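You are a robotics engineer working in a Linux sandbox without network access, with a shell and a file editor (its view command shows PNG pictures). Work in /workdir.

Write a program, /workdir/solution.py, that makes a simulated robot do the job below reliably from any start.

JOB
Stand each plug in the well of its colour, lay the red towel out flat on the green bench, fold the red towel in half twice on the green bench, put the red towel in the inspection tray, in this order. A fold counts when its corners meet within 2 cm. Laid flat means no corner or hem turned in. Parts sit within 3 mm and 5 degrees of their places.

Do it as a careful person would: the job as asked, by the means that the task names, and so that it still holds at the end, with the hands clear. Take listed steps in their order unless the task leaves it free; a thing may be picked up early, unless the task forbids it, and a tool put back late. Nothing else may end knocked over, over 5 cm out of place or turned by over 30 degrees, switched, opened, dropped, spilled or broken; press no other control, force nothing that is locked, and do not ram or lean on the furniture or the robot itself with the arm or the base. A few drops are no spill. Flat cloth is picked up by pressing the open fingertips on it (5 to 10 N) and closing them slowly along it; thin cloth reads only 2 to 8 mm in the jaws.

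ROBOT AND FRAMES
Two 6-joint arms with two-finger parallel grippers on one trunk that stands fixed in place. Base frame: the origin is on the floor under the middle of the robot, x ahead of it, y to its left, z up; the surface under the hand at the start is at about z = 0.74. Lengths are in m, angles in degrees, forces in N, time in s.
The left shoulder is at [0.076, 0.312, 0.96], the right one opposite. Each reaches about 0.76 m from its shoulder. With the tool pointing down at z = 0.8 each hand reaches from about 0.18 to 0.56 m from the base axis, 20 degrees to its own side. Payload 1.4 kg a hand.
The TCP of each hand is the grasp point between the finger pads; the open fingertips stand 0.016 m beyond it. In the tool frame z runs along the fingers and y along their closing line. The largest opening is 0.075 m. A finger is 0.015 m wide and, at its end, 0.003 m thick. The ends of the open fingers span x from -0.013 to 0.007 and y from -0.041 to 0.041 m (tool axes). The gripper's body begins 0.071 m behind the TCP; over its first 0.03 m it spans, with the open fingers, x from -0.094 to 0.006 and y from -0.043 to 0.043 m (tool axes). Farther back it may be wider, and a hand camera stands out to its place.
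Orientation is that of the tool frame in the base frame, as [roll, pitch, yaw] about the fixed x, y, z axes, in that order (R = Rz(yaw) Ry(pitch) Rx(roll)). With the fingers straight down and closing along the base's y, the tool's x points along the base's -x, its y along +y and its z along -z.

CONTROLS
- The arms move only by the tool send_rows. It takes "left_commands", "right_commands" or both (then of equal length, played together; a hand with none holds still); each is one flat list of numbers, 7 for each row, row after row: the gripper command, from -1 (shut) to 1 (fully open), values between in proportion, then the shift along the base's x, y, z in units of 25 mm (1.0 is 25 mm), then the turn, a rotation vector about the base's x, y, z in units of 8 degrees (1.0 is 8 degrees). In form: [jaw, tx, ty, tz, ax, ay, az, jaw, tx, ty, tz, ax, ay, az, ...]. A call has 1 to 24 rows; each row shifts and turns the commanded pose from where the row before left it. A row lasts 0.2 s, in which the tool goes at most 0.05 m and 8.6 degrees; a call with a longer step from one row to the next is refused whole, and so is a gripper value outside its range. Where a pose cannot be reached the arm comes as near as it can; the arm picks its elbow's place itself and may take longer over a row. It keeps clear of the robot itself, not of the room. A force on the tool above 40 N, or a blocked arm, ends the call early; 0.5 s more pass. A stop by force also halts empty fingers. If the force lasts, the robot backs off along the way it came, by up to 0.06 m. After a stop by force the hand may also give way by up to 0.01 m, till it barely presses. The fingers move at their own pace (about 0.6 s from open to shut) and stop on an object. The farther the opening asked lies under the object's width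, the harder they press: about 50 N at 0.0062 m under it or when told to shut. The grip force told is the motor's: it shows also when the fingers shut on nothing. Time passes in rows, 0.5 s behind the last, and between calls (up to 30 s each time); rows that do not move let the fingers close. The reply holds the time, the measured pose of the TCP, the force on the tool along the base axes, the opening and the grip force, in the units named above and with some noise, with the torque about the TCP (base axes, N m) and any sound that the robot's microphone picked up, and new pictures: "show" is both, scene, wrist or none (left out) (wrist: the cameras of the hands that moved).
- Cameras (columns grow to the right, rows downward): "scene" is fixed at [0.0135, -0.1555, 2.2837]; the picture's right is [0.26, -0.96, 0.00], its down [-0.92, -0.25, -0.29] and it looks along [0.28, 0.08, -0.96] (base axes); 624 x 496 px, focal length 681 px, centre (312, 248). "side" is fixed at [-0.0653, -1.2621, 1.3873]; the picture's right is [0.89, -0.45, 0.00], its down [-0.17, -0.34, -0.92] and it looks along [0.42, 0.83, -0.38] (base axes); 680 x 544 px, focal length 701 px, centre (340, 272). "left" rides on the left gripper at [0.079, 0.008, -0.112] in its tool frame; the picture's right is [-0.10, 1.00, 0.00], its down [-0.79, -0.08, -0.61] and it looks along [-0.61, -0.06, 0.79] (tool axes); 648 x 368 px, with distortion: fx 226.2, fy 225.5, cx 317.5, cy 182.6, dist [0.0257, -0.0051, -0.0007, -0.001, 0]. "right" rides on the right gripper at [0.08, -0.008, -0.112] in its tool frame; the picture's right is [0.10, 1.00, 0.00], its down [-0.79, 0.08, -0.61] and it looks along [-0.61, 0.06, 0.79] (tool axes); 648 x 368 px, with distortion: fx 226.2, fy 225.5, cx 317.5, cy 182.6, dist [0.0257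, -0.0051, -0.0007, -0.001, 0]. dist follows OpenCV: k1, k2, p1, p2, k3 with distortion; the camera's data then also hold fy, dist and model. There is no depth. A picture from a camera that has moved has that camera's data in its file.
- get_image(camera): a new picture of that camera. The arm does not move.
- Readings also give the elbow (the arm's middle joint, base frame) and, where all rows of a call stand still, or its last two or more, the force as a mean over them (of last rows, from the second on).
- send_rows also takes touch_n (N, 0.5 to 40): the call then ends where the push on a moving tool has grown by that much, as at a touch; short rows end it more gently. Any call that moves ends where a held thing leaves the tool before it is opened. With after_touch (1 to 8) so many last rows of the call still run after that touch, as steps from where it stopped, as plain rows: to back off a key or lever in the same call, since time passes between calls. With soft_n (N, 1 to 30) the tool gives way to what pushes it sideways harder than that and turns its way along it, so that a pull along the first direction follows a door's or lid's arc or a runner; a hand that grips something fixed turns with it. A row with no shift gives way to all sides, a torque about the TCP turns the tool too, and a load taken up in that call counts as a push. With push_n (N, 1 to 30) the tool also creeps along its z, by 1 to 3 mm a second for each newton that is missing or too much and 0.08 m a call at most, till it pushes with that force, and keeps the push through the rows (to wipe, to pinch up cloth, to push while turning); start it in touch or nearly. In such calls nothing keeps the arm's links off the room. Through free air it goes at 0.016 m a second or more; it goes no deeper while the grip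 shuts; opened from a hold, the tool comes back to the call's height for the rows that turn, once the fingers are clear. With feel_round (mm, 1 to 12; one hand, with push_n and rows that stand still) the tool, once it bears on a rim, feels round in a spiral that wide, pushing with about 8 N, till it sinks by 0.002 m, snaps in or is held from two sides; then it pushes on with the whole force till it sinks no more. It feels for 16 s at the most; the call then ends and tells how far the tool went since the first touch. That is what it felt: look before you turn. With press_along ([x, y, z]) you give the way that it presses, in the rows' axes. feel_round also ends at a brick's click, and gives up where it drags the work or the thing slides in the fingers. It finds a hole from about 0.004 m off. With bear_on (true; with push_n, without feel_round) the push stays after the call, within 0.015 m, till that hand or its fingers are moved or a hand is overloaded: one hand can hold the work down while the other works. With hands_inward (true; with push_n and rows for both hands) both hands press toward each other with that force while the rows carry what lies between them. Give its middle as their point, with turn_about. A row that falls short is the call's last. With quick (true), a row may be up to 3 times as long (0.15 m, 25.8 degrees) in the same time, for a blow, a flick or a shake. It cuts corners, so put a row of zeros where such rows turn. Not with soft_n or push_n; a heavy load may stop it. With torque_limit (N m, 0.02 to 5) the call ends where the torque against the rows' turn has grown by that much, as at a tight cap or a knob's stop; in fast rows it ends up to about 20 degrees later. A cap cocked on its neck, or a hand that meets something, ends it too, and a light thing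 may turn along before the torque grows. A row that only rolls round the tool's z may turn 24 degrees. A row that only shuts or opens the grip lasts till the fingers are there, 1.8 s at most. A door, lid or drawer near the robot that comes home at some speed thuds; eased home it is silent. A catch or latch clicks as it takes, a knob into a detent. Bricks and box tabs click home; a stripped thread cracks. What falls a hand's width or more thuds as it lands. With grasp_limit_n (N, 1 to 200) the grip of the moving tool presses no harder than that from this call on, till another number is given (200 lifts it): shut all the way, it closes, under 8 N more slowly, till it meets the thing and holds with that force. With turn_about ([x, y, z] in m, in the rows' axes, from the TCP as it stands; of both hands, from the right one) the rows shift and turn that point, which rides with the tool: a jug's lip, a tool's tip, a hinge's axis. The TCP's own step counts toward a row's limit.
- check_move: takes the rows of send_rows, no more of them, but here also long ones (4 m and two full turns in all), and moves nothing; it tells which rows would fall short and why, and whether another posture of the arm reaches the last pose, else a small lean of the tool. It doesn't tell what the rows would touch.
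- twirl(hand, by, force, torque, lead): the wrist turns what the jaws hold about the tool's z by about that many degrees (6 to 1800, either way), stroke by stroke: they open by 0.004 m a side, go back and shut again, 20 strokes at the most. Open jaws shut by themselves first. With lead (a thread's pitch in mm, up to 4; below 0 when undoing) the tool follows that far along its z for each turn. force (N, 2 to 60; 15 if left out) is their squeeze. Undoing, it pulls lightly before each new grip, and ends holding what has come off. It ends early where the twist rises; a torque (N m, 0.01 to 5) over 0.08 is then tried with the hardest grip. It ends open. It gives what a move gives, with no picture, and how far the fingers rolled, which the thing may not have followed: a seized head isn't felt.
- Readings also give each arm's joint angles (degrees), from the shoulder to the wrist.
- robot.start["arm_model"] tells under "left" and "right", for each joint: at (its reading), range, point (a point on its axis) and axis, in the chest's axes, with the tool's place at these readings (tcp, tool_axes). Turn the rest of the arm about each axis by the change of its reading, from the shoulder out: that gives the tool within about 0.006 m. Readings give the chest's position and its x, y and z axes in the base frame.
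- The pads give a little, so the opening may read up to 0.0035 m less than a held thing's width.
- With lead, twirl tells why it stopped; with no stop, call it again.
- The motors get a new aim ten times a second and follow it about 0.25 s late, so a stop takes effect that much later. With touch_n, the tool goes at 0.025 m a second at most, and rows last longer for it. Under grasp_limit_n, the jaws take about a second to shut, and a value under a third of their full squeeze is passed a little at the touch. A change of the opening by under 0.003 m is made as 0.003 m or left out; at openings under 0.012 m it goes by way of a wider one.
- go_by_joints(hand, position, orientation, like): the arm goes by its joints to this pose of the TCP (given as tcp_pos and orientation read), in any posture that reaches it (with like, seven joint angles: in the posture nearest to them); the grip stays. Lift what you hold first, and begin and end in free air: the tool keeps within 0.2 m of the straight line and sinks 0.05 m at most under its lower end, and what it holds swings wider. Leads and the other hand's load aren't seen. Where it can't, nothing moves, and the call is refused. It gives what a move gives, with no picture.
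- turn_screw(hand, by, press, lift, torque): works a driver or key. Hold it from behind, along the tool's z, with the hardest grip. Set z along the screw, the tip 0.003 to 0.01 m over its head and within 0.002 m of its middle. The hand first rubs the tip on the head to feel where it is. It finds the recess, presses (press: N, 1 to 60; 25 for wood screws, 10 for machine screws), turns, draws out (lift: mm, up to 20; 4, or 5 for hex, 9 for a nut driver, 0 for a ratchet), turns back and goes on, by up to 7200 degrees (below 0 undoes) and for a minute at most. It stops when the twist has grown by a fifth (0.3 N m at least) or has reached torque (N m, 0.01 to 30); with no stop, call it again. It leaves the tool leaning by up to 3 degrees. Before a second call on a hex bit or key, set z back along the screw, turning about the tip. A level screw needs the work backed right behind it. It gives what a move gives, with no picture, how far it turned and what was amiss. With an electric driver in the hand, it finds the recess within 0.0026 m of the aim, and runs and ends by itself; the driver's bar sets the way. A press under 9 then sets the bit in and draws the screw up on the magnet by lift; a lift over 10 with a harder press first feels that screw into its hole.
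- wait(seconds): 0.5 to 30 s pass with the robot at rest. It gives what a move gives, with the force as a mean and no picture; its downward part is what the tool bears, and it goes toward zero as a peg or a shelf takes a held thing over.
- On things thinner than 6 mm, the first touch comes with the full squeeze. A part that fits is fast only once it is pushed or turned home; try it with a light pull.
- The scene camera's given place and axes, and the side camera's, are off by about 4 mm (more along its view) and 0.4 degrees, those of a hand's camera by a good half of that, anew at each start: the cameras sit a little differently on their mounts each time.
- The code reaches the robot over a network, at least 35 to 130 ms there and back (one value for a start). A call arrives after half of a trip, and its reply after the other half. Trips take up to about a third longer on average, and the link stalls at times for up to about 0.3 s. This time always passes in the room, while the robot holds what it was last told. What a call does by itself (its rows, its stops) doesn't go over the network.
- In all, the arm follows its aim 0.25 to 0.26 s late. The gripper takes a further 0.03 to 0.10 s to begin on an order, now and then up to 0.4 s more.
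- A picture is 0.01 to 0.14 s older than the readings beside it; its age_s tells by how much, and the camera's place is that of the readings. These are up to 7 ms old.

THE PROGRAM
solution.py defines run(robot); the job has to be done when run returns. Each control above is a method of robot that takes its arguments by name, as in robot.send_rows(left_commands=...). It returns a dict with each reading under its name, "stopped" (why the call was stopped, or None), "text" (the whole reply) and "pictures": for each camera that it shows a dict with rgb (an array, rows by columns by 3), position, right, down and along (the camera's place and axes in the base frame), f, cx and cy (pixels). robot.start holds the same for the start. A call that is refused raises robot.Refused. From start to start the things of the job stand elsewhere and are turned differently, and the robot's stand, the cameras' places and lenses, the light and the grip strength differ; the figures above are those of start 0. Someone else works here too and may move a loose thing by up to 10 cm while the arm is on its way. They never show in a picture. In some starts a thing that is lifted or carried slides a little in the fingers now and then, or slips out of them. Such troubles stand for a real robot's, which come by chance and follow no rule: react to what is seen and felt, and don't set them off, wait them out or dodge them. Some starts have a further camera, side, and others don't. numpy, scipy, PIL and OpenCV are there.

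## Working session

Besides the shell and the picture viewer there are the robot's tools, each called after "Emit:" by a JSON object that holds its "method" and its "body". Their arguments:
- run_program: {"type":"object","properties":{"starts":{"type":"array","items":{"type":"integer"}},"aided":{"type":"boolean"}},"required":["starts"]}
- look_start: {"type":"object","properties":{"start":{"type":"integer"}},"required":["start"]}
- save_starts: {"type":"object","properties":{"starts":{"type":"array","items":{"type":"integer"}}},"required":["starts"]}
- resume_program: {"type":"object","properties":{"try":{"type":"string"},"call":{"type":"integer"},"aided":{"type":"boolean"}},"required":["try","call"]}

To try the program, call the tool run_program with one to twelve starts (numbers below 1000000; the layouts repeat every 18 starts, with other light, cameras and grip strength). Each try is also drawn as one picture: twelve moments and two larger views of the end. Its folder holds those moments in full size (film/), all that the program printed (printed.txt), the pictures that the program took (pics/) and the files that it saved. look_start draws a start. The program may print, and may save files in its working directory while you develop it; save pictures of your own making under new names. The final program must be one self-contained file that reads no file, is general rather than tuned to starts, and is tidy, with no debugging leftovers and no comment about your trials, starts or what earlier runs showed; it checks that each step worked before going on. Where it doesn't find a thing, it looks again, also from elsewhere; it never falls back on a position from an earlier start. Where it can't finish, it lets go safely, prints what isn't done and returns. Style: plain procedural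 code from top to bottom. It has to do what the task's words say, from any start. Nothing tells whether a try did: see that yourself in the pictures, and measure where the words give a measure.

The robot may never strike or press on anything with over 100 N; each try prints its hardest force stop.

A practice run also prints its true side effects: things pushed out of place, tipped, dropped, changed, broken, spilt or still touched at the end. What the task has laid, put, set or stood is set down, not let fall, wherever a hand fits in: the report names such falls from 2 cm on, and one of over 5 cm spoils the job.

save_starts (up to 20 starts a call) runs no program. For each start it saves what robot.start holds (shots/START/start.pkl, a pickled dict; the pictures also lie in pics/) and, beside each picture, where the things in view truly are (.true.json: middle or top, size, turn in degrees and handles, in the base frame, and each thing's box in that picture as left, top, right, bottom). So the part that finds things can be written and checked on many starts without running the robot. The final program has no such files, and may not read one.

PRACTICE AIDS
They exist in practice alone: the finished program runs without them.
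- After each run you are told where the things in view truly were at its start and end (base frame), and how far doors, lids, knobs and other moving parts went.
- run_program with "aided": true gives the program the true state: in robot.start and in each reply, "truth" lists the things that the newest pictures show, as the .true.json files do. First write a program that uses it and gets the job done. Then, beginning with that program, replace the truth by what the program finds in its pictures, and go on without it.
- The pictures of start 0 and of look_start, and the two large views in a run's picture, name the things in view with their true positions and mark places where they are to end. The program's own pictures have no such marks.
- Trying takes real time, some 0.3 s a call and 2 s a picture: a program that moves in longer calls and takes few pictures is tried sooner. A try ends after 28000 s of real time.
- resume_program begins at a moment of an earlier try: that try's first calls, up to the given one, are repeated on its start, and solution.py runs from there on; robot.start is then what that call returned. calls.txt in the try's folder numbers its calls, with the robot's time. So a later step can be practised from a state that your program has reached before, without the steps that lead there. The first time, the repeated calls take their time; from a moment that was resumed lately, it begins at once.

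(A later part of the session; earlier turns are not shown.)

```bash
cd /workdir && cat src/70_cloth_moves.py src/90_run.py && cat dev/go.sh dev/build.sh dev/bb.sh dev/variants.py dev/t11_body.py
```

```text
# ---------------------------------------------------------------- handling cloth

def wrapped(angle):
    return (angle + np.pi) % (2 * np.pi) - np.pi


def tip(job, hand):
    place, axes = pose(job, hand)
    return place + TIP * axes[:, 2]


def tool_yaw(axes):
    return heading(axes[:, 1]) - np.pi / 2


def ground_place(point, axes):
    """Where the TCP is when the lowest part of the fingertips is at this point."""
    return point - axes @ [np.interp(axes[2, 0], [-0.15, 0.15], [0.006, -0.010]), 0, TIP]


def elbow_is_bent(q, axes):
    """A straight arm reads forces badly; the less the hand leans, the more easily it can bend the elbow by leaning."""
    return np.degrees(q[2]) > np.interp(-axes[2, 2], [0.3, 0.75, 1.0], [34, 48, 58])


def pinch_holds(job, around, hand, spots, leans=(0, 12, 24, 36, 46, 54, -15, -30)):
    """Ways for a hand to pinch cloth, the best first. Each spot gives a point, the heading that the jaws close along,
    their opening and a cost."""
    holds = []
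    on_bench = [spot for spot in spots
                if np.all((np.abs(spot.point) + np.abs(direction(spot.closing)) * spot.opening / 2)[:2] < BENCH_HALF - 0.004)]
    for spot, side in itertools.product(on_bench, (-90, 90)):
        yaw, ways = spot.closing + np.radians(side), []
        for lean in leans:
            axes = tool_axes(yaw, np.radians(lean))
            place = ground_place(spot.point + 0.003 * EZ, axes)
            cost = pose_cost(job, around, hand, place, axes) + (lean / 18) ** 2 + spot.cost
            cost += 5 * (not elbow_is_bent(motor_joints(job, hand, place + 0.03 * EZ, axes), axes))
            ways.append(Record(**{**vars(spot), "cost": cost}, hand=hand, yaw=yaw, axes=axes))
        holds.append(min(ways, key=lambda way: way.cost))
    return sorted((hold for hold in holds if hold.cost < np.inf), key=lambda hold: hold.cost)


def corner_holds(job, around, hand, corner):
    """Ways to pinch the very tip of a corner: one finger pins it, the other sweeps it up from the bench."""
    spots = []
    for turn in np.radians([0, -22, 22, -45, 45]):
        closing = direction(heading(corner.inward) + turn)
        spots.append(Record(point=corner.tip + 0.023 * corner.inward + (0.007 * abs(turn) - 0.015) * closing,
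                            closing=heading(closing), opening=0.030, cost=(turn / 0.6) ** 2, corner=corner))
    return pinch_holds(job, around, hand, spots)


def dipped(axes, inward, dip):
    """These axes, tipped so that the outer finger is the lower one; or the inner finger, if the dip is negative."""
    return rotation(np.cross(inward, EZ) * dip) @ axes


def press(job, poses, push):
    """Bring the fingertips of one hand or of both from close above to these poses, and press them down."""
    above = {hand: [(place + 0.02 * EZ, axes)] for hand, (place, axes) in poses.items()}
    move(job, above, speed=0.08, rest=1)
    for hand in poses:
        settle(job, hand, *above[hand][0])
    move(job, {hand: [(place + 0.001 * EZ, axes)] for hand, (place, axes) in poses.items()}, speed=0.04, touch_n=TOUCH)
    send(job, {hand: [[jaw(job, hand), 0, 0, 0, 0, 0, 0]] * 4 for hand in poses}, push_n=push, press_along=[0, 0, -1])


def rub(job, creeps, opening, squeeze=FULL_SQUEEZE):
    """Close or open the jaws slowly while the fingertips press on the cloth; each hand creeps with them by so much
    for each unit that they close."""
    for hand in creeps:
        job.arms[hand].opening, job.arms[hand].least_width = opening, -1.0
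    for _ in range(4):
        now = max(job.reply[hand + "_grip_width"] for hand in creeps)
        widths = np.r_[np.arange(now, max(opening, 0.0125), 0.012 if opening > now else -0.006), [opening] * (1 if opening > now else 3)]
        rows = {hand: [[2 * width / FULL_OPEN - 1, *job.frame @ creep * -opened / 0.025, 0, 0, 0]
                       for width, opened in zip(widths[1:], np.diff(widths))] for hand, creep in creeps.items()}
        if send(job, rows, push_n=FIRM_PUSH, press_along=[0, 0, -1], grasp_limit_n=squeeze) or now < 0.0125:
            break
    [state(job, hand, "pinched", tip(job, hand)) for hand in creeps]  #DEV


def rise(job, hands, by):
    move(job, {hand: [(pose(job, hand)[0] + by * EZ, pose(job, hand)[1])] for hand in hands}, speed=0.05, rest=1)


def pinch(job, hand, place, axes, creep):
    """Pinch up some cloth firmly. True if the hand has some."""
    press(job, {hand: (place, axes)}, FIRM_PUSH)
    rub(job, {hand: creep}, 0.0)
    rise(job, [hand], 0.015)
    job.arms[hand].least_width = CLOTH_LEAST / 2 if job.reply[hand + "_grip_width"] > CLOTH_LEAST else -1.0
    return is_holding(job, hand)


def take_corner(job, hold, top_first=False):
    """Look at the place of a hold from close by, as it may have moved, and pinch it; after a miss, a little farther in.
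    With both fingers on the cloth, they take only the top one of two corners."""
    hand, corner, offset, closing = hold.hand, Record(**vars(hold.corner)), hold.point - hold.corner.tip, direction(hold.closing)
    tries = [(0.019, 0.030, 0.0)] * top_first + [(farther, 0.030 + farther / 2, 0.04) for farther in (0.0, 0.003, 0.008, 0.015)]
    for attempt, (farther, opening, dip) in enumerate(tries):
        axes = dipped(hold.axes, closing, dip)
        place = ground_place(corner.tip + offset + farther * corner.inward, axes)
        job.arms[hand].opening = opening
        travel(job, hand, place + 0.07 * EZ, axes, height=0.06 if attempt else 0.10, rest=1)
        view = hand_view(job, hand)
        moved = corner_shift(view, corner)
        note("corner moved", moved)  #DEV
        if moved is None:
            return False
        corner.tip = corner.tip + moved
        if pinch(job, hand, place + moved - at_height(drift(job, hand, view), 0.0), axes, 0.6 * closing):
            hold.point = corner.tip + offset + farther * corner.inward
            return True
    return False


def body_height(job, hand, q):
    """How far the arm and the hand, but for its fingers, stay above the bench."""
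    middles, radii = arm_balls(job, hand, q, 0.01)
    return (middles[:, 2] - radii)[10:].min()


def eased(job, hand, point, axes):
    """The pose with the fingertips at this point, leant from these axes no more than the arm's reach asks; or None."""
    across = np.cross(direction(heading(point - arm_base(job, hand))), EZ)
    leans = [across * lean for lean in range(-72, 125, 4)] + [job.frame[1] * lean for lean in range(4, 45, 4)]
    for lean in sorted(leans, key=length):
        leant = rotation(np.radians(lean)) @ axes
        q = motor_joints(job, hand, point - TIP * leant[:, 2], leant)
        if slack(q) > 4 and elbow_is_bent(q, leant) and room(job, hand, q, 0.01) > 0.008 and body_height(job, hand, q) > 0.012:
            return point - TIP * leant[:, 2], leant
    return None


def upright(job, hand, point, yaw=None):
    """A key for tip_paths: the fingers point down at this point, and are turned as near to a yaw as the wrist allows."""
    out = heading(point - arm_base(job, hand))
    return np.asarray(point, float), tool_axes(out if yaw is None else out + np.clip(wrapped(yaw - out), -1.9, 1.9))


def arms_meet(job, joints):
    """Whether two arms with shut jaws come too close while they go in step through these joint angles."""
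    return len(joints) == 2 and any(arm_gap(*(arm_balls(job, hand, q, 0.01) for hand, q in zip(joints, qs))) < 0.003
                                    for qs in zip(*joints.values()))


def tip_paths(job, keys, starts=None):
    """Poses that lead the fingertips of hands in step and in straight lines through keys (a point and the wanted axes);
    None if that cannot be done."""
    stops = {}
    for hand in keys:
        poses = [starts[hand] if starts else pose(job, hand)] + [eased(job, hand, *key) for key in keys[hand]]
        if any(stop is None for stop in poses):
            return None
        stops[hand] = np.array([np.r_[place + TIP * axes[:, 2], motor_joints(job, hand, place, axes)] for place, axes in poses])
    if arms_meet(job, {hand: rows[1:, 3:] for hand, rows in stops.items()}):
        return None
    spans = np.max([np.maximum(length(steps[:, :3]) / 0.029, np.abs(steps[:, 3:]).max(1) / 0.13)
                    for steps in (np.diff(rows, axis=0) for rows in stops.values())], 0)
    paths = {hand: [eased(job, hand, row[:3], true_pose(job, hand, row[3:])[1])
                    for a, b, span in zip(rows, rows[1:], spans) for row in np.linspace(a, b, 2 + int(span))[1:]]
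             for hand, rows in stops.items()}
    if any(step is None for path in paths.values() for step in path):
        return None
    return None if arms_meet(job, {hand: [motor_joints(job, hand, *step) for step in paths[hand]] for hand in paths}) else paths


def pursue(job, paths, **options):
    """Lead hands along paths. Cloth that settles in the jaws stops the call as if it were lost; go on from there."""
    for _ in range(5):
        if move(job, paths, **options) or "left the tool" not in job.reply["stopped"]:
            return
        done = np.argmin(np.sum([[length(place - pose(job, hand)[0]) for place, _ in paths[hand]] for hand in paths], 0))
        paths = {hand: path[done:] for hand, path in paths.items()}


def lead(job, keys, **options):
    paths = tip_paths(job, keys)
    if paths is None:
        raise Trouble("the towel cannot be led that way")
    pursue(job, paths, **options)


def set_down(job):
    """Let go of the towel well inside the bench, where it cannot slide off the edge."""
    tips = {hand: tip(job, hand) for hand in HANDS if is_holding(job, hand)}
    inward = max([-0.15 - point[0] for point in tips.values()] + [0.0])
    paths = inward and tip_paths(job, {hand: [(at_height(point + inward * EX, max(point[2], 0.08)), pose(job, hand)[1])]
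                                       for hand, point in tips.items()})
    try:
        if paths:
            pursue(job, paths, speed=0.10)
        let_go(job)
    except Slipped:
        set_down(job)


def let_go(job, hands=HANDS):
    """Lower what the hands hold to the bench, open the jaws gently and rise clear of the cloth."""
    for hand in hands:
        if is_holding(job, hand) and tip(job, hand)[2] > 0.06:
            go_vertically(job, hand, 0.05)
    shut = [hand for hand in hands if job.reply[hand + "_grip_width"] < 0.015]
    if shut:
        set_jaws(job, shut, 0.03, rows=3)
    for hand in hands:
        if tip(job, hand)[2] < 0.09:
            go_vertically(job, hand, 0.10)


def go_vertically(job, hand, height):
    place, axes = pose(job, hand)
    goal = at_height(tip(job, hand), height)
    move(job, tip_paths(job, {hand: [(goal, axes)]}) or {hand: [(goal - TIP * axes[:, 2], axes)]}, speed=0.08)


# ---------------------------------------------------------------- the whole job

def unseen_plugs(job):
    """The colours of the plugs that no close look shows in their wells."""
    unseen = list(COLOURS)
    for point in itertools.islice(viewpoints(job, in_rack(job.rack, WELLS_MIDDLE)), 4):
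        travel(job, point.hand, point.place, point.axes, rest=1)
        view = hand_view(job, point.hand)
        unseen = [colour for colour in unseen if not shows_seated(job, view, colour)]
        if not unseen:
            break
    return unseen


def do_towel(job):
    """Flatten the towel, fold it and put it away; begin again from flat whenever a step has spoilt it."""
    for _ in range(8):
        flatten(job)
        try:
            if fold_and_put_away(job):
                return
            print("The towel is not as it should be; starting again from flat.")
        except (Slipped, Trouble) as trouble:
            print("Starting again with the towel:", trouble)
            set_down(job)
        note("AGAIN")  #DEV
    raise Trouble("the towel is not folded and in the tray")


def run(robot):
    robot = Spy(robot)  #DEV
    job, undone = new_job(robot), ["plugs in their wells", "towel flattened, folded twice and in the tray"]
    try:
        survey(job)
        for hand in HANDS:
            calibrate(job, hand)
        checkpoint(job, "cal")  #DEV
        seat_plugs(job)
        checkpoint(job, "plugs")  #DEV
        undone = undone[1:]
        do_towel(job)
        undone = ["%s plug in its well" % colour for colour in unseen_plugs(job)]
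        look_at_bench(job)
    except (Trouble, Slipped, robot.Refused) as trouble:
        print("Stopped:", trouble)
        let_go(job)
    print("Not done: " + "; ".join(undone) if undone else "The job is done.")
#!/bin/bash
# go.sh body.py RUN STATE [CALL] [args]: build an experiment that resumes from that state
cd /workdir; body=$1; run=$2; st=$3; call=$4; shift 4
[ "$call" == "-" ] && call=$(python3 -c "
import re;print([l.split('call')[1].split()[0] for l in open('runs/$run/notes.txt') if 'CHECKPOINT $st ' in l][-1])")
echo "$run $st $@" >> dev/resume.txt; echo $((call+1)) > dev/call${run##*start}.txt
cat dev/towel_exp.py dev/$body > dev/exp_now.py; dev/build.sh exp_now.py; echo resume $run call $call
#!/bin/bash
# usage: build.sh [experiment.py]   (dev build)   |   build.sh final
cd /workdir
if [ "$1" == "final" ]; then
  cat src/*.py | grep -v '#DEV$' > solution.py
elif [ -n "$1" ]; then
  cat $(ls src/*.py | grep -v 90_) dev/devtools.py dev/$1 > solution.py
else
  cat src/*.py dev/devtools.py > solution.py
fi
python3 -m py_compile solution.py && wc -l solution.py
#!/bin/bash
cd /workdir; cat src/*.py dev/devtools.py dev/batch_tail.py dev/variants.py > solution.py; python3 -m py_compile solution.py && wc -l solution.py; python3 -m pyflakes solution.py 2>&1 | head
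def variants(n):
    DEV.cap, DEV.toss = 440, True
    k = [54,55,56,57,58,60,61,62,64,65,68,71].index(n)
    vars(PLEATS[1]).update([dict(opening=0.044, lean=0), dict(opening=0.058, lean=0), dict(opening=0.072, lean=36)][k % 3])
    if k % 2: vars(PLEATS[2]).update(opening=0.070, inset=0.020, short=0.036)
def run(robot):
    job,args=resume(robot)
    DEV.force='force' in args
    if args[0]=='flat':
        flatten(job); first=0
        if 'only' in args: return
    else: first=int(args[0])
    for a in args:
        if "=" in a: exec(a,globals())
    note('RESULT',fold_and_put_away(job,first))
```

```bash
cd /workdir && cat src/72_outline.py src/75_slide.py
```

```text
# ---------------------------------------------------------------- the towel's outline

def towel_in(view, z=0.004):
    """What a view shows of the towel: the places that it covers, its outline (anticlockwise), middle and area; or None."""
    red = (top_view(view, view.red, z) > 0.5) & (top_view(view, view.hidden, z) < 0.5)
    parts = blobs(grown(shrunk(grown(red, 1), 2), 1))
    if not parts or parts[0].sum() * CELL ** 2 < 0.002:
        return None
    covered = ndimage.binary_fill_holes(parts[0])
    points = at_height(map_place(np.argwhere(covered)), 0.0)
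    border = cv2.findContours(covered.astype(np.uint8), cv2.RETR_EXTERNAL, cv2.CHAIN_APPROX_NONE)[0][0][:, 0, ::-1]
    return Record(covered=covered, points=points, outline=at_height(map_place(border), 0.0),
                  middle=points.mean(0), area=len(points) * CELL ** 2)


def corner_near(towel, end):
    """A tip of the outline, the way inward from it, and the angle that the towel fills round it."""
    near = towel.points[length(towel.points - end) < 0.045]
    return Record(tip=end, inward=unit(near.mean(0) - end), angle=2 * len(near) * CELL ** 2 / 0.045 ** 2)


def outermost(towel, outward):
    out = towel.outline @ outward
    end = towel.outline[np.argmax(out)]
    return corner_near(towel, towel.outline[(out > out.max() - 0.002) & (length(towel.outline - end) < 0.01)].mean(0))


def corner_shift(view, corner):
    """How far from its known place a close view shows a corner; None if it doesn't show it."""
    steps = np.arange(-0.05, 0.05, 0.001)
    points = corner.tip + at_height(np.stack(np.meshgrid(steps, steps), -1), 0.003)
    pixels = project(view, points)
    red = shrunk((sample(view.red, pixels) > 0.35) & (sample(view.hidden, pixels) < 0.5) & in_picture(view, pixels), 1)
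    offsets = at_height(points[red] - corner.tip, 0.0)
    if len(offsets) < 100:
        return None
    out = -offsets @ corner.inward - 0.25 * np.abs(offsets @ np.cross(EZ, corner.inward))
    moved = offsets[out > out.max() - 0.002].mean(0)
    return moved - 0.001 * corner.inward if length(moved) < 0.04 else None


def outline_corners(towel):
    """The tips of the outline, anticlockwise."""
    corners = []
    for corner in sorted((outermost(towel, direction(angle)) for angle in np.radians(np.arange(0, 360, 15))), key=lambda corner: corner.angle):
        if all(length(corner.tip - other.tip) > 0.035 for other in corners):
            corners.append(corner)
    return sorted(corners, key=lambda corner: heading(corner.tip - towel.middle))


def hems(towel):
    """Pairs of tips that may be the two ends of one side of the towel, with the towel on the left of the way from
    the first to the second; the likeliest first. The far one is best: it trailed when the towel was laid out."""
    found = []
    for first, second in itertools.permutations(outline_corners(towel), 2):
        span, along = length(second.tip - first.tip), unit(second.tip - first.tip)
        beyond = np.max((towel.outline - first.tip) @ np.cross(along, EZ))
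        chord = np.linspace(first.tip, second.tip, 12)
        wavy = length(chord[:, None] - towel.outline).min(1).max()
        if 0.24 < span < 0.38 and beyond < 0.035 and wavy < 0.045:
            blunt = sum((max(np.degrees(corner.angle) - 105, 0) / 15) ** 2 + (max(75 - np.degrees(corner.angle), 0) / 30) ** 2
                        for corner in (first, second))
            short = (max(TOWEL_SIDE - 0.015 - span, 0) / 0.03) ** 2
            found.append(Record(cost=blunt + short + (max(beyond, wavy) / 0.025) ** 2 + 1.5 * (1 - along[1]), ends=(first, second)))
    return sorted(found, key=lambda hem: hem.cost)


def four_corners(towel):
    """The corners (anticlockwise) of a towel that lies about as a rectangle. Beside its tip, each has the place where
    the lines of its two sides meet."""
    middle, short, long, yaw = bounding_rectangle(towel.outline)
    offsets, lines = towel.outline - at_height(middle, 0.0), []
    for side in range(4):
        out, along = direction(yaw + side * np.pi / 2), direction(yaw + (side + 1) * np.pi / 2)
        near = (np.abs(offsets @ along) < 0.38 * (long, short)[side % 2]) & (offsets @ out > 0)
        slope, reach = np.polyfit(offsets[near] @ along, offsets[near] @ out + CELL / 2, 1) if near.sum() > 4 else (0.0, 0.0)
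        lines.append(np.r_[(out - slope * along)[:2], reach])
    corners = []
    for side in range(4):
        pair, outward = np.array([lines[side - 1], lines[side]]), direction(yaw + (side - 0.5) * np.pi / 2)
        meeting = at_height(middle + np.linalg.lstsq(pair[:, :2], pair[:, 2], rcond=None)[0], 0.0)
        end = outermost(towel, outward).tip
        corners.append(Record(tip=end, inward=-outward, meeting=meeting, missing=(meeting - end) @ outward))
    return corners


def corner_pairs(towel):
    """Each two corners, with the share that their distance is short of the flat towel's; the shortest first."""
    corners = four_corners(towel)
    pairs = [Record(corners=(corners[a], corners[b]),
                    short=1 - length(corners[a].meeting - corners[b].meeting) / TOWEL_SIDE / np.sqrt(1 + (b - a == 2)))
             for a, b in itertools.combinations(range(4), 2)]
    return sorted(pairs, key=lambda pair: -pair.short)


def sides_of(towel):
    """The near, right, far and left side of a towel that lies about as a rectangle: the middle, the way inward and the length."""
    corners = four_corners(towel)
    sides = [Record(tip=(a.meeting + b.meeting) / 2, inward=unit(np.cross(EZ, b.meeting - a.meeting)), span=length(b.meeting - a.meeting))
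             for a, b in zip(corners, corners[1:] + corners[:1])]
    near = int(np.argmax([side.inward[0] for side in sides]))
    return sides[near:] + sides[:near]


def fills_rectangle(towel):
    _, short, long, _ = bounding_rectangle(towel.outline)
    return towel.area > 0.82 * short * long


def is_flat(towel, allowance=1.0):
    """Whether the outline is the whole square: no corner is missing, and no ridge draws two corners together."""
    note("FLAT", round(towel.area / TOWEL_SIDE ** 2, 3), fills_rectangle(towel) and (np.array([c.missing for c in four_corners(towel)]) * 1000, np.array([p.short for p in corner_pairs(towel)]) * 100))  #DEV
    return (fills_rectangle(towel) and towel.area > 0.955 * TOWEL_SIDE ** 2 and corner_pairs(towel)[0].short < SPAN_SHORT * allowance
            and max(corner.missing for corner in four_corners(towel)) < CORNER_MISSING * allowance)


def has_shape(towel, folds, leeway=0.0):
    """Whether the outline is that of the towel laid flat and folded in half so many times."""
    if not fills_rectangle(towel):
        return False
    spans = np.sort([side.span for side in sides_of(towel)])
    missing = max(corner.missing for corner in four_corners(towel))
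    note("SHAPE", folds, round(towel.area / TOWEL_SIDE ** 2, 3), spans * 1000, missing * 1000)  #DEV
    over = spans - TOWEL_SIDE * np.where(np.arange(4) < 2 * folds, 0.5, 1.0)
    return (over.min() > -0.015 and over.max() < 0.012 + 0.004 * folds and missing < 0.0125 + 0.004 * folds + leeway
            and towel.area > (0.955 - 0.04 * folds) * TOWEL_SIDE ** 2 / 2 ** folds)


def shows_towel(view, towel):
    """Whether a hand's view shows the towel where it was."""
    near = length(map_points()[..., :2] - view.tool[0][:2]) < 0.16
    seen = near & (top_view(view, 1 - view.hidden, 0.006) > 0.99)
    wrong = seen & ((top_view(view, view.red, 0.010) > 0.3) & ~grown(towel.covered, 8)
                    | (top_view(view, view.bench) > 0.5) & shrunk(towel.covered, 6))
    note("  wrong", round(wrong.sum() * CELL ** 2 * 1e4, 1))  #DEV
    return wrong.sum() * CELL ** 2 < 0.0015


def find_towel(job):
    """The towel as the scene camera shows it, or else as a hand's camera does."""
    towel = towel_in(look_at_bench(job))
    towel_truth(job, "look"); side_shot(job)  #DEV
    for x, y in itertools.product((-0.25, 0.0), (0.0, 0.3, -0.3)):
        point = None if towel else next(viewpoints(job, np.array([x, y, 0.0])), None)
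        if point:
            travel(job, point.hand, point.place, point.axes, rest=1)
            towel = towel_in(scene_view(job)) or towel_in(hand_view(job, point.hand))
    if towel is None:
        raise Trouble("the towel was not found")
    return towel


# ---------------------------------------------------------------- sliding the towel along the bench

def approach(job, towel, poses, opening):
    """Bring hands above these poses and look. Returns the poses less the arms' drift; None if the towel has moved."""
    middle, found = np.mean([place for place, _ in poses.values()], 0), {}
    for hand, (place, axes) in poses.items():
        job.arms[hand].opening = opening
        apart = unit(place - middle) * max(0.11 - length(place - middle), 0)
        travel(job, hand, place + apart + 0.06 * EZ, axes, beside=bool(found), rest=1)
        view = hand_view(job, hand)
        if not shows_towel(view, towel):
            return None
        found[hand] = place - at_height(drift(job, hand, view), 0.0), axes
    return found


def on_floor(place, axes, floor=0.0):
    """This pose, raised or lowered until the lowest part of the sliding fingertips is at the floor's height."""
    lowest = min(axes[2] @ [x, side * SLIDE_OPENING / 2, TIP] for x in (-0.010, 0.006) for side in (-1, 1))
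    return at_height(place, floor - lowest), axes


def plan_slide(job, points, anchor, stops, stretch=0.0):
    """Plan for hands to press on points of the towel and slide it, so that an anchor on it goes through stops;
    each is a place and the turn since the start. The hands may also draw apart. None if that cannot be done."""
    stops = np.array([np.r_[place[:2], turn] for place, turn in [(anchor, 0.0)] + stops])
    steps = np.vstack([stops[:1]] + [np.linspace(a, b, 2 + int(abs(b[2] - a[2]) / 0.25))[1:] for a, b in zip(stops, stops[1:])])
    choices = {hand: [] for hand in points}
    for hand, yaw in itertools.product(points, np.radians([0, 30, -30, 60, -60, 90, -90])):
        offset = at_height(points[hand] - anchor, 0.0)
        keys = [(at_height(step, 0.004) + rotation(EZ * step[2]) @ (offset + apart * unit(offset)), tool_axes(yaw + step[2]))
                for step, apart in zip(steps, np.linspace(0, stretch / 2, len(steps)))]
        poses = list(itertools.takewhile(bool, (eased(job, hand, *key) for key in keys)))
        leans = np.arccos(np.minimum([-axes[2, 2] for _, axes in poses], 1))
        if len(poses) == len(keys) and leans.max() < 0.9:
            choices[hand].append(Record(cost=abs(yaw) + 3 * leans.mean() + 3 * np.ptp(leans), keys=keys, start=poses[0]))
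    for ways in sorted(itertools.product(*choices.values()), key=lambda ways: sum(way.cost for way in ways))[:8]:
        starts = {hand: way.start for hand, way in zip(points, ways)}
        paths = tip_paths(job, {hand: way.keys for hand, way in zip(points, ways)}, starts)
        if paths:
            return Record(cost=sum(way.cost for way in ways), starts=starts, paths=paths)
    return None


def glide(job, plan, poses):
    """Lead hands that were pressed down at these poses along the paths of a plan."""
    floors = {hand: pose(job, hand)[0][2] - poses[hand][0][2] for hand in poses}
    note("slide", plan.cost, floors)  #DEV
    done = move(job, {hand: [on_floor(*step, floors[hand]) for step in plan.paths[hand]] for hand in poses},
                speed=0.06, push_n=LIGHT_PUSH, press_along=[0, 0, -1])
    [state(job, hand, "slid") for hand in poses]  #DEV
    return done


def slide(job, towel, plan):
    """Carry out a plan to slide the towel; the hands stay on it. True if that was done."""
    poses = plan and approach(job, towel, {hand: on_floor(*start) for hand, start in plan.starts.items()}, SLIDE_OPENING)
    if not poses:
        return False
    press(job, poses, LIGHT_PUSH)
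    return glide(job, plan, poses)


def towel_home(job):
    """Where the middle of the towel lies best while it is flat."""
    return lay_lane(job, TOWEL_SIDE)[1] + 0.16 * EX


def plan_comb(job, towel):
    """Plans to draw the towel's near side over the edge of the bench, and to pull it home by its far side."""
    near, _, far, _ = sides_of(towel)
    over = np.clip(TOWEL_SIDE + 0.015 - length(far.tip - near.tip), 0.05, 0.075)
    lane, square = lay_lane(job, TOWEL_SIDE)[1], -heading(near.inward)
    middle = near.tip + (lane[0] + BENCH_HALF[0] + over) * near.inward
    aside = np.cross(EZ, near.inward) * (near.span / 2 - 0.06)
    end = np.array([lane[0], np.clip(near.tip[1], lane[1] - 0.04, lane[1] + 0.04), 0.0])
    out = plan_slide(job, {"left": middle + aside, "right": middle - aside}, middle, [(end + 0.06 * EX, square), (end, square)])
    middle = end + rotation(EZ * square) @ (far.tip + 0.045 * far.inward - middle)
    aside = rotation(EZ * square) @ np.cross(far.inward, EZ) * (far.span / 2 - 0.06)
    home = towel_home(job) + (TOWEL_SIDE / 2 - 0.045) * EX, np.pi / 2 - heading(aside)
    return out, out and plan_slide(job, {"left": middle + aside, "right": middle - aside}, middle, [home], 0.008)


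def comb(job, towel):
    """Let the near side hang over the edge of the bench, where whatever is turned in falls open, and pull it back.
    One hand always presses on the towel, so that it cannot slide off."""
    out, back = plan_comb(job, towel)
    if not back:
        return False
    note("COMB")  #DEV
    if slide(job, towel, out):
        poses = {hand: on_floor(*start) for hand, start in back.starts.items()}
        for hand, (place, axes) in poses.items():
            go_vertically(job, hand, 0.05)
            move(job, {hand: [(place + 0.05 * EZ, axes)]})
            press(job, {hand: (place, axes)}, LIGHT_PUSH)
        glide(job, back, poses)
    return True


def iron(job, towel):
    """Open each corner that is turned in: one finger pins the towel while the other strokes outward over it."""
    holds, around = [], surroundings(job)
    for corner in four_corners(towel):
        point = corner.meeting + np.clip(2 * corner.missing + 0.015, 0.05, 0.13) * corner.inward
        spots = [Record(point=point, closing=heading(corner.inward) + turn, opening=0.014, cost=(turn / 0.3) ** 2) for turn in (0, -0.4, 0.4)]
        if corner.missing > CORNER_MISSING:
            holds += sorted((hold for hand in HANDS for hold in pinch_holds(job, around, hand, spots)), key=lambda hold: hold.cost)[:1]
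    for hold in holds:
        note("IRON", hold.hand, hold.point, hold.cost)  #DEV
        inward = direction(hold.closing)
        axes = dipped(hold.axes, inward, -0.03)
        poses = approach(job, towel, {hold.hand: (ground_place(hold.point, axes), axes)}, hold.opening)
        if not poses:
            break
        press(job, poses, FIRM_PUSH)
        rub(job, {hold.hand: 0.5 * inward}, FULL_OPEN - 0.001)
    return bool(holds)


def stretch(job, towel):
    """Pull out the ridges between the two corners that they bring nearest together."""
    for pair in corner_pairs(towel):
        ends = sorted((corner.meeting + 0.06 * corner.inward for corner in pair.corners), key=lambda end: -end[1])
        middle = np.mean(ends, 0)
        plan = pair.short > SPAN_SHORT and plan_slide(job, dict(zip(HANDS, ends)), middle, [(middle, 0.0)], 0.02 + 0.5 * pair.short)
        if plan:
            note("STRETCH", pair.short, ends)  #DEV
            slide(job, towel, plan)
            return True
    return False


def smooth(job, towel, done):
    """Do the next step that a towel needs which lies open but for a strip, corners or ridges, and add it to those done.
    False if none is left to try."""
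    if towel.area < 0.7 * TOWEL_SIDE ** 2 or not fills_rectangle(towel):
        return False
    near, right, far, left = (TOWEL_SIDE - side.span for side in sides_of(towel))
    steps = [] if max(near, far) > 0.07 else [comb] if max(left, right) > 0.022 else [iron, stretch, comb]
    for step in steps + ([stretch] if comb in done and max(left, right) < 0.04 else []):
        if done.count(step) < 2 + (step is stretch) and step(job, towel):
            done.append(step)
            return True
    return False


def plan_hem_lay(job, towel):
    plans = [(hem, plan_hem(job, towel, hem)) for hem in hems(towel)[:4] if hem.cost < 6]
    return min(((2 * hem.cost + 0.3 * plan.cost, plan) for hem, plan in plans if plan), key=lambda pair: pair[0], default=(0, None))[1]


def flatten(job):
    """Lay the towel out and smooth it, until it is seen to lie flat where it can be folded."""
    done, hem_lays = [], 0
    for _ in range(50):
        towel = find_towel(job)
        checkpoint(job, "s%d" % DEV.calls)  #DEV
        if is_flat(towel, 1 + 0.1 * len(done)) and plan_fold(job, towel, 0):
            return
        try:
            if not smooth(job, towel, done):
                plan = plan_hem_lay(job, towel) if hem_lays < 3 and towel.area > 0.55 * TOWEL_SIDE ** 2 else None
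                done, hem_lays = [], hem_lays + 1 if plan else 0
                note("BY HEM" if plan else "DRAG")  #DEV
                if plan:
                    take_and_lay(job, plan)
                else:
                    lay_by_ends(job, towel)
            let_go(job)
        except (Slipped, Trouble) as trouble:
            print("Starting again with the towel:", trouble)
            note("SLIPPED", repr(trouble))  #DEV
            set_down(job)
    raise Trouble("the towel would not lie flat")
```

```bash
cd /workdir && cat src/74_spread.py dev/devtools.py dev/towel_exp.py dev/batch_tail.py
```

```text
# ---------------------------------------------------------------- spreading the towel

def between_arms(job):
    return (arm_base(job, "left") + arm_base(job, "right")) / 2


def lay_lane(job, span):
    """The far and the near end of the free way along which a towel of this width is laid out."""
    y = np.clip(between_arms(job)[1], job.rack[1] + TRAY_HALF + 0.055 + span / 2, BENCH_HALF[1] - 0.04 - span / 2)
    xs = np.arange(-BENCH_HALF[0] + 0.035, 0.08, 0.005)
    lines = np.stack(np.meshgrid(xs, y + np.linspace(-0.5, 0.5, 5) * span, 0.07, indexing="ij"), -1).reshape(len(xs), -1, 3)
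    gaps = fixed_distance(job, lines).min(1)
    return np.array([xs[gaps > 0.03][-1], y, 0.0]), np.array([xs[gaps > 0.048][0], y, 0.0])


def lay_stops(job, span, margin):
    """The way of the middle between two hands that hang the towel up and lay it out toward the robot, up to a margin
    from the lane's end. Held by a hem it is as deep as it is wide; held across, the wider it is the less deep."""
    depth = min(TOWEL_SIDE - 0.008, 0.12 / span)
    far, near = lay_lane(job, span)
    near[0] += margin
    far[0] = min(far[0], near[0] + max(depth + 0.06, 0.32))
    down = max(near[0] + 0.03, far[0] - 0.06 - 1.2 * depth)
    return np.array([[x, near[1], z] for x, z in ((far[0], depth + 0.04), (far[0], depth + 0.008), (far[0] - 0.05, depth - 0.022),
                                                 (down, 0.045), (near[0], 0.022), (near[0], 0.006))])


def hang_keys(job, plan):
    """Keys that lift the towel from two holds and bring it to the start of its way, stretched all along."""
    left, right = (hold.point for hold in plan.holds)
    span, line = length((left - right)[:2]), heading(left - right)
    turn, start, end = wrapped(np.pi / 2 - line), (left + right) / 2, lay_stops(job, span, plan.margin)[0]
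    keys = {}
    for hold, side in zip(plan.holds, (0.5, -0.5)):
        keys[hold.hand] = [(at_height(hold.point, 0.04), hold.axes)]
        for share in np.linspace(0, 1, 2 + int(abs(turn) / 0.25)):
            middle = at_height(start + share * (end - start), np.interp(share, [0, 0.5], [0.12, end[2]]))
            keys[hold.hand].append(upright(job, hold.hand, middle + side * span * direction(line + share * turn),
                                           plan.yaws[hold.hand] - (1 - share) * turn))
    return keys


def lay_keys(job, plan, span):
    return {hand: [upright(job, hand, middle + side * span * EY, plan.yaws[hand]) for middle in lay_stops(job, span, plan.margin)[1:]]
            for hand, side in zip(HANDS, (0.5, -0.5))}


def draw_taut(job):
    """Move the hands apart until the cloth between them pulls. Returns the span at which it is just straight."""
    for step in range(24):
        line, span = unit(tip(job, "left") - tip(job, "right")), length(tip(job, "left") - tip(job, "right"))
        pulls = [-side * np.array(job.reply[hand + "_force"]) @ job.frame @ line for hand, side in zip(HANDS, (1, -1))]
        if step and min(pulls) > 4:
            note("  taut", step, span, np.array(pulls))  #DEV
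            return span - 0.004
        if span > 0.53 or not send(job, {hand: [[-1, *job.frame @ line * side * 0.1, 0, 0, 0]] * 2 + [[-1, 0, 0, 0, 0, 0, 0]] * 2
                                         for hand, side in zip(HANDS, (1, -1))}):
            break
    raise Trouble("the towel does not pull between the hands")


def lay_out(job, plan):
    """Lift the towel by the two holds of a plan and lay it out. The hands keep hold."""
    lead(job, hang_keys(job, plan), speed=0.12, rest=1)
    keys = lay_keys(job, plan, draw_taut(job))
    side_shot(job); towel_truth(job, "hanging")  #DEV
    lead(job, keys, speed=0.10, rest=1)
    side_shot(job); towel_truth(job, "laid"); note("  tips", tip(job, "left"), tip(job, "right"))  #DEV


def plan_lay(job, choices, inside=None):
    """The best pair of holds (from a list of left and right ones) to lay the towel out by, and the yaws that they
    then take; or None. The corners of a hem are turned to face the side on which a point inside the towel lies.
    Held otherwise, the towel may fall toward the robot, so it is kept away from the edge of the bench."""
    plans, middle = [], lay_lane(job, 0.3)[1] + 0.15 * EX
    for holds in choices:
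        line, span = heading(holds[0].point - holds[1].point), length(holds[0].point - holds[1].point)
        turn, yaws, cost = wrapped(np.pi / 2 - line), {}, 0.0
        for hold, side in zip(holds, (0.5, -0.5)):
            yaws[hold.hand] = hold.yaw + turn
            if inside is not None:
                across = line + np.pi / 2 * np.sign(wrapped(heading(inside - hold.point) - line))
                yaws[hold.hand] += 0.8 * wrapped(across - hold.closing)
            possible = tool_yaw(upright(job, hold.hand, middle + side * span * EY, yaws[hold.hand])[1])
            cost += hold.cost + 4 * abs(wrapped(possible - yaws[hold.hand]))
        plans.append(Record(cost=cost + turn ** 2, holds=holds, yaws=yaws, span=span, margin=0.085 * (inside is None)))
    for plan in sorted(plans, key=lambda plan: plan.cost)[:12]:
        starts = {hold.hand: (ground_place(hold.point, hold.axes), hold.axes) for hold in plan.holds}
        hang, lay = hang_keys(job, plan), lay_keys(job, plan, plan.span)
        if tip_paths(job, {hand: hang[hand] + lay[hand] for hand in HANDS}, starts):
            return plan
    return None


def plan_hem(job, towel, hem):
    around = surroundings(job)
    return plan_lay(job, [holds for ends in (hem.ends, hem.ends[::-1]) for holds in itertools.product(
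        *(corner_holds(job, around, hand, end)[:4] for hand, end in zip(HANDS, ends)))], towel.middle)


def take_and_lay(job, plan):
    if all(take_corner(job, hold) for hold in plan.holds):
        lay_out(job, plan)


def plan_beside(job, kept, corner, inside=None):
    """Plan to lay the towel out by a hold that one hand keeps and by a corner for the other hand."""
    axes = pose(job, kept.hand)[1]
    now = Record(hand=kept.hand, point=tip(job, kept.hand), axes=axes, yaw=tool_yaw(axes), cost=0.0,
                 closing=kept.closing + tool_yaw(axes) - kept.yaw)
    holds = corner_holds(job, surroundings(job), other_hand(kept.hand), corner)[:6]
    return plan_lay(job, [(now, hold) if kept.hand == "left" else (hold, now) for hold in holds], inside)


def drag_keys(job, hand, hanging):
    """Keys to hang the towel up from one hand and draw it out along the bench toward that hand's side."""
    start, way = (job.rack[1] + 0.21, 1) if hand == "left" else (min(arm_base(job, "left")[1], 0.38), -1)
    travel = min(hanging, start - job.rack[1] - 0.15) if hand == "right" else hanging
    stops = ((0.0, hanging + 0.05), (0.0, hanging), (travel - 0.07, hanging - travel + 0.08), (travel + 0.02, hanging - travel + 0.05))
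    return [upright(job, hand, np.array([-0.16, start + way * gone, height])) for gone, height in stops]


def plan_drag(job, towel):
    """The best hold to hang the towel up from one hand, or None."""
    around, holds = surroundings(job), []
    for hand in HANDS:
        keys = drag_keys(job, hand, LONGEST_HANG)
        if all(eased(job, hand, *key) for key in keys):
            effort = 5 * length(keys[0][0] - arm_base(job, hand)) + 20 * keys[-1][0][2]
            holds += [Record(**{**vars(hold), "cost": hold.cost + 1.5 * corner.angle + effort})
                      for corner in outline_corners(towel) for hold in corner_holds(job, around, hand, corner)[:1]]
    return min(holds, key=lambda hold: hold.cost, default=None)


def drag_out(job, hold):
    """Draw the towel out from one hand: its trailing end is then a corner. Returns a plan to take that too, or None."""
    hanging, plan = LONGEST_HANG, None
    for _ in range(2):
        keys, here = drag_keys(job, hold.hand, hanging), tip(job, hold.hand)
        lead(job, {hold.hand: [(here + 0.10 * EZ, pose(job, hold.hand)[1]), upright(job, hold.hand, at_height(here, hanging - 0.05)), keys[0]]}, rest=4)
        lead(job, {hold.hand: keys[1:]}, speed=0.12, rest=1)
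        towel = towel_in(scene_view(job))
        towel_truth(job, "dragged")  #DEV
        if towel is None:
            return None
        end = outermost(towel, unit(at_height(keys[0][0] - keys[-1][0], 0.0)))
        plan, hanging = plan_beside(job, hold, end), length(end.tip - tip(job, hold.hand))
        note("  end", end.tip, hanging, plan and plan.cost)  #DEV
        if hanging > LONGEST_HANG - 0.05 or (plan and plan.cost < 6):
            break
    return plan


def lay_by_ends(job, towel):
    """From any hold, find two corners next to each other and lay the towel out by them. The end that trails from
    one hand is a corner; what trails from that one and the first hold is a corner next to it."""
    hold = plan_drag(job, towel)
    if hold is None:
        raise Trouble("no edge of the towel can be reached")
    first, second = HANDS.index(hold.hand), HANDS.index(other_hand(hold.hand))
    park(job, HANDS[second], away=True)
    plan = take_corner(job, hold) and drag_out(job, hold)
    if not (plan and take_corner(job, plan.holds[second])):
        return
    lay_out(job, plan)
    let_go(job, [hold.hand])
    park(job, hold.hand, lay_lane(job, 0.4)[1] + np.array([[x, y, 0] for x in (0.18, 0.28, 0.38) for y in (-0.12, 0, 0.12)]))
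    towel = towel_in(scene_view(job))
    plan = towel and plan_beside(job, plan.holds[second], outermost(towel, EX), towel.middle)
    if plan and take_corner(job, plan.holds[first], top_first=True):
        lay_out(job, plan)


def move_towel_aside(job):
    """Lift the towel off whatever it may hide, and set it down elsewhere. Returns where it lay, or None."""
    towel = towel_in(look_at_bench(job))
    hold = towel and plan_drag(job, towel)
    if not hold:
        return None
    spots = [np.array([x, y, 0.0]) for x in (-0.22, -0.08) for y in np.arange(-0.02, 0.37, 0.04)]
    ways = [[upright(job, hold.hand, at_height(spot, height)) for height in (LONGEST_HANG, 0.25, 0.05)]
            for spot in sorted(spots, key=lambda spot: -min(length(spot - towel.middle), 0.3))]
    keys = next((way for way in ways if all(eased(job, hold.hand, *key) for key in way)), None)
    park(job, other_hand(hold.hand), away=True)
    try:
        if keys and take_corner(job, hold):
            lead(job, {hold.hand: [(at_height(hold.point, 0.12), hold.axes),
                                   upright(job, hold.hand, at_height(towel.middle, LONGEST_HANG))] + keys}, speed=0.12)
    except Slipped:
        pass
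    let_go(job)
    return towel.middle


import pickle, os, sys, time
DEV = Record(n=0, notes=None, truth=None, truth0=None, calls=0, force=False, last=None, cap=100000, side=False, wrist=False, t0=time.time())
def note(*a):
    if DEV.notes is None:
        DEV.notes = open('notes.txt', 'w') if os.path.exists('calls.txt') or '/runs/' in os.getcwd() else sys.stdout
    with np.printoptions(precision=3, suppress=True, linewidth=200):
        print('[%d]' % DEV.calls, *[round(float(x), 4) if isinstance(x, (float, np.floating)) else x for x in a], file=DEV.notes, flush=True)
def dev_view(job, name, view, picture):
    if '/runs/' not in os.getcwd(): return
    DEV.n += 1
    os.makedirs('v', exist_ok=True)
    d = {k: v for k, v in vars(view).items() if k not in ('rgb', 'soft', 'light', 'bench', 'wood', 'red', 'hidden', 'shades')}
    d['png'] = cv2.imencode('.png', np.asarray(picture['rgb'])[..., ::-1])[1]
    d['hid'] = cv2.imencode('.png', (view.hidden > 0.5).astype(np.uint8))[1]; d.pop('gripper', None); d.update(rack=job.rack, leaflet=job.leaflet and vars(job.leaflet), truth0=DEV.truth0)
    d.update(truth=DEV.truth, origin=job.origin, frame=job.frame, calls=DEV.calls, name=name)
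    pickle.dump(d, open('v/%03d_%s.pkl' % (DEV.n, name), 'wb'))
    view.tag = DEV.n
class Spy:
    def __init__(s, robot):
        s._r = robot; s.start = robot.start; s.Refused = robot.Refused; DEV.truth = DEV.truth0 = robot.start.get('truth')
    def __getattr__(s, name):
        f = getattr(s._r, name)
        def g(**kw):
            DEV.calls += 1
            if DEV.calls > DEV.cap: note('CAP'); DEV.cap = 100000; raise Trouble('cap') if False else SystemError('call cap')
            r = f(**kw)
            if r.get('pictures'): DEV.truth = r.get('truth')
            if r.get('stopped') and 'touch' not in r['stopped']: note('STOP', r['stopped'][:110])
            for k in r:
                if 'sound' in k or 'heard' in k: note('SOUND', k, r[k])
            return r
        return g
def true_thing(job, name):
    found = [t for t in DEV.truth or [] if t['name'] == name]
    return found[-1] if found else None
def true_frame(truth, frame):
    b = [t for t in truth if t['name'] == 'green bench' and 'top' in t][0]
    yaw = heading(frame[:, 0]); y = np.radians(b['yaw']); y += np.round((yaw - y) / (np.pi / 2)) * np.pi / 2
    return np.array(b['top']), rotation(EZ * y)
def to_bench(job, p):
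    o, f = true_frame(DEV.truth0, job.frame) if DEV.truth0 else (job.origin, job.frame)
    return (np.asarray(p, float) - o) @ f
def checkpoint(job, name):
    note('CHECKPOINT', name, 'call', DEV.calls, 'clock', job.reply.get('clock'))
    pickle.dump(({k: v for k, v in vars(job).items() if k not in ('robot', 'reply')}, DEV.calls), open('state_%s.pkl' % name, 'wb'))
def restore(robot, path):
    d, DEV.calls = pickle.load(open(path, 'rb'))
    job = Record(robot=robot, **d)
    job.reply = robot.wait(seconds=0.5); DEV.calls = int(open('/workdir/dev/call%d.txt' % start_number()).read())
    for h in HANDS:
        if job.reply[h + '_grip_width'] > 0.015: job.arms[h].opening = job.reply[h + '_grip_width']; job.arms[h].least_width = -1.0
    return job
def state(job, h, tag='', *more):
    r = job.reply; note(tag, h, pose(job, h)[0], 'F', r[h + '_force'], 'w', r[h + '_grip_width'], r[h + '_grip_force'], (r['stopped'] or '')[:16], *more)
def true_plug(job, colour):
    t = true_thing(job, colour + ' setting plug')
    return t and (to_bench(job, t['centre']), t['tilt'])
def check_plug(job, colour, fit, foot=None):
    t = true_plug(job, colour)
    note('  plug', colour, fit and round(float(fit.score), 2), fit and t and (fit.foot + 0.028 * fit.up - t[0]) * 1000, t, fit and np.degrees(np.arccos(fit.up[2])), '' if foot is None else (fit.foot - foot) * 1000)
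def check_held(job, hand, colour, view, grip, fit):
    t = true_plug(job, colour)
    note('  held', colour, 'w', job.reply[hand + '_grip_width'], round(float(fit.score), 2), t and ((view.tool[0] + view.tool[1] @ grip + 0.028 * EZ - t[0]) * 1000, (fit.foot + 0.028 * EZ - t[0]) * 1000, t[1]), 'drift', drift(job, hand, view) * 1000)
def towel_truth(job, tag=''):
    t = true_thing(job, 'red towel')
    if not t: return None
    C = to_bench(job, t['own_corners'])
    note('TOWEL', tag, C.ravel(), 'open', t['lies_open'], 'top', round(t['top_z'] - 0.74, 3), 'gaps', np.array([length(a - b) for a, b in itertools.combinations(C, 2)]).round(3) * 1000)
    return C
def side_shot(job, must=False):
    if not DEV.truth0: return
    if 'side' in job.robot.start['pictures'] or DEV.side: job.robot.get_image(camera='side')
    elif must: job.robot.get_image(camera='scene')
def start_number():
    import re
    return int(re.findall(r'start(\d+)', os.getcwd())[-1])

def about_right(towel, folds):
    return fills_rectangle(towel) and 0.8 < towel.area / TOWEL_SIDE ** 2 * 2 ** folds < 1.15
def look(job,tag,wrist=False):
    view=look_at_bench(job); C=towel_truth(job,tag); side_shot(job); view.mask=job.towel_map
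    if wrist:
        mid=at_height(map_place(np.argwhere(job.towel_map).mean(0)),0.0)
        h=min(HANDS,key=lambda h:length(arm_base(job,h)-mid)); out=heading(mid-arm_base(job,h))
        P=eased(job,h,*upright(job,h,mid+0.2*EZ-0.03*direction(out),out))
        if P: travel(job,h,*P,rest=1); hand_view(job,h)
    job.towel_map=job.towel_map&False
    return C,view
def resume(robot):
    spec=[l.split() for l in open('/workdir/dev/resume.txt') if l.split() and l.split()[0].endswith('start%d'%start_number())][-1]
    return restore(Spy(robot),'/workdir/runs/%s/state_%s.pkl'%(spec[0],spec[1])),spec[2:]
def toss_plugs(job):
    """dev only: throw the plugs that stand in the towel's way off the bench, by the truth"""
    look_at_bench(job)
    for colour in COLOURS:
        t = true_plug(job, colour)
        if t and t[1] < 15: job.plugs[colour] = Record(foot=at_height(t[0], float(tray_height(job, t[0]))), up=EZ)
    for colour in list(job.plugs):
        plug = job.plugs[colour]
        takes = ways_to_hold(job, surroundings(job, colour), colour, plug.foot, plug.up, HOLDS, range(0, 360, 30))
        job.plugs.pop(colour)
        if not takes or (plug.foot[1] < -0.2 and tray_height(job, plug.foot) == 0): continue
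        hold = min(takes.values(), key=lambda h: h.cost); hand = hold.hand
        place = grip_place(colour, plug.foot, EZ, hold.axes); job.arms[hand].opening = 0.04
        try:
            travel(job, hand, place + 0.08 * EZ, hold.axes)
            move(job, {hand: [(place, hold.axes)]}, rest=1); set_jaws(job, hand, 0.0)
            park(job, hand, away=True); set_jaws(job, hand, 0.04)
        except Trouble as e: note('toss', e)
    job.seated = set(COLOURS)
    job.plugs = {c: Record(foot=well_place(job.rack, c) + WELL_FLOOR * EZ, up=EZ) for c in COLOURS}
_run = run
def run(robot):
    global seat_plugs, unseen_plugs
    n = start_number()
    DEV.force = True
    variants(n)
    if DEV.toss: seat_plugs, unseen_plugs = toss_plugs, lambda job: []
    note('VARIANT', [vars(p) for p in PLEATS])
    try: _run(robot)
    except SystemError as e: print(e)
    except Exception:
        import traceback; traceback.print_exc(); note('CRASH', traceback.format_exc()[-600:])
```

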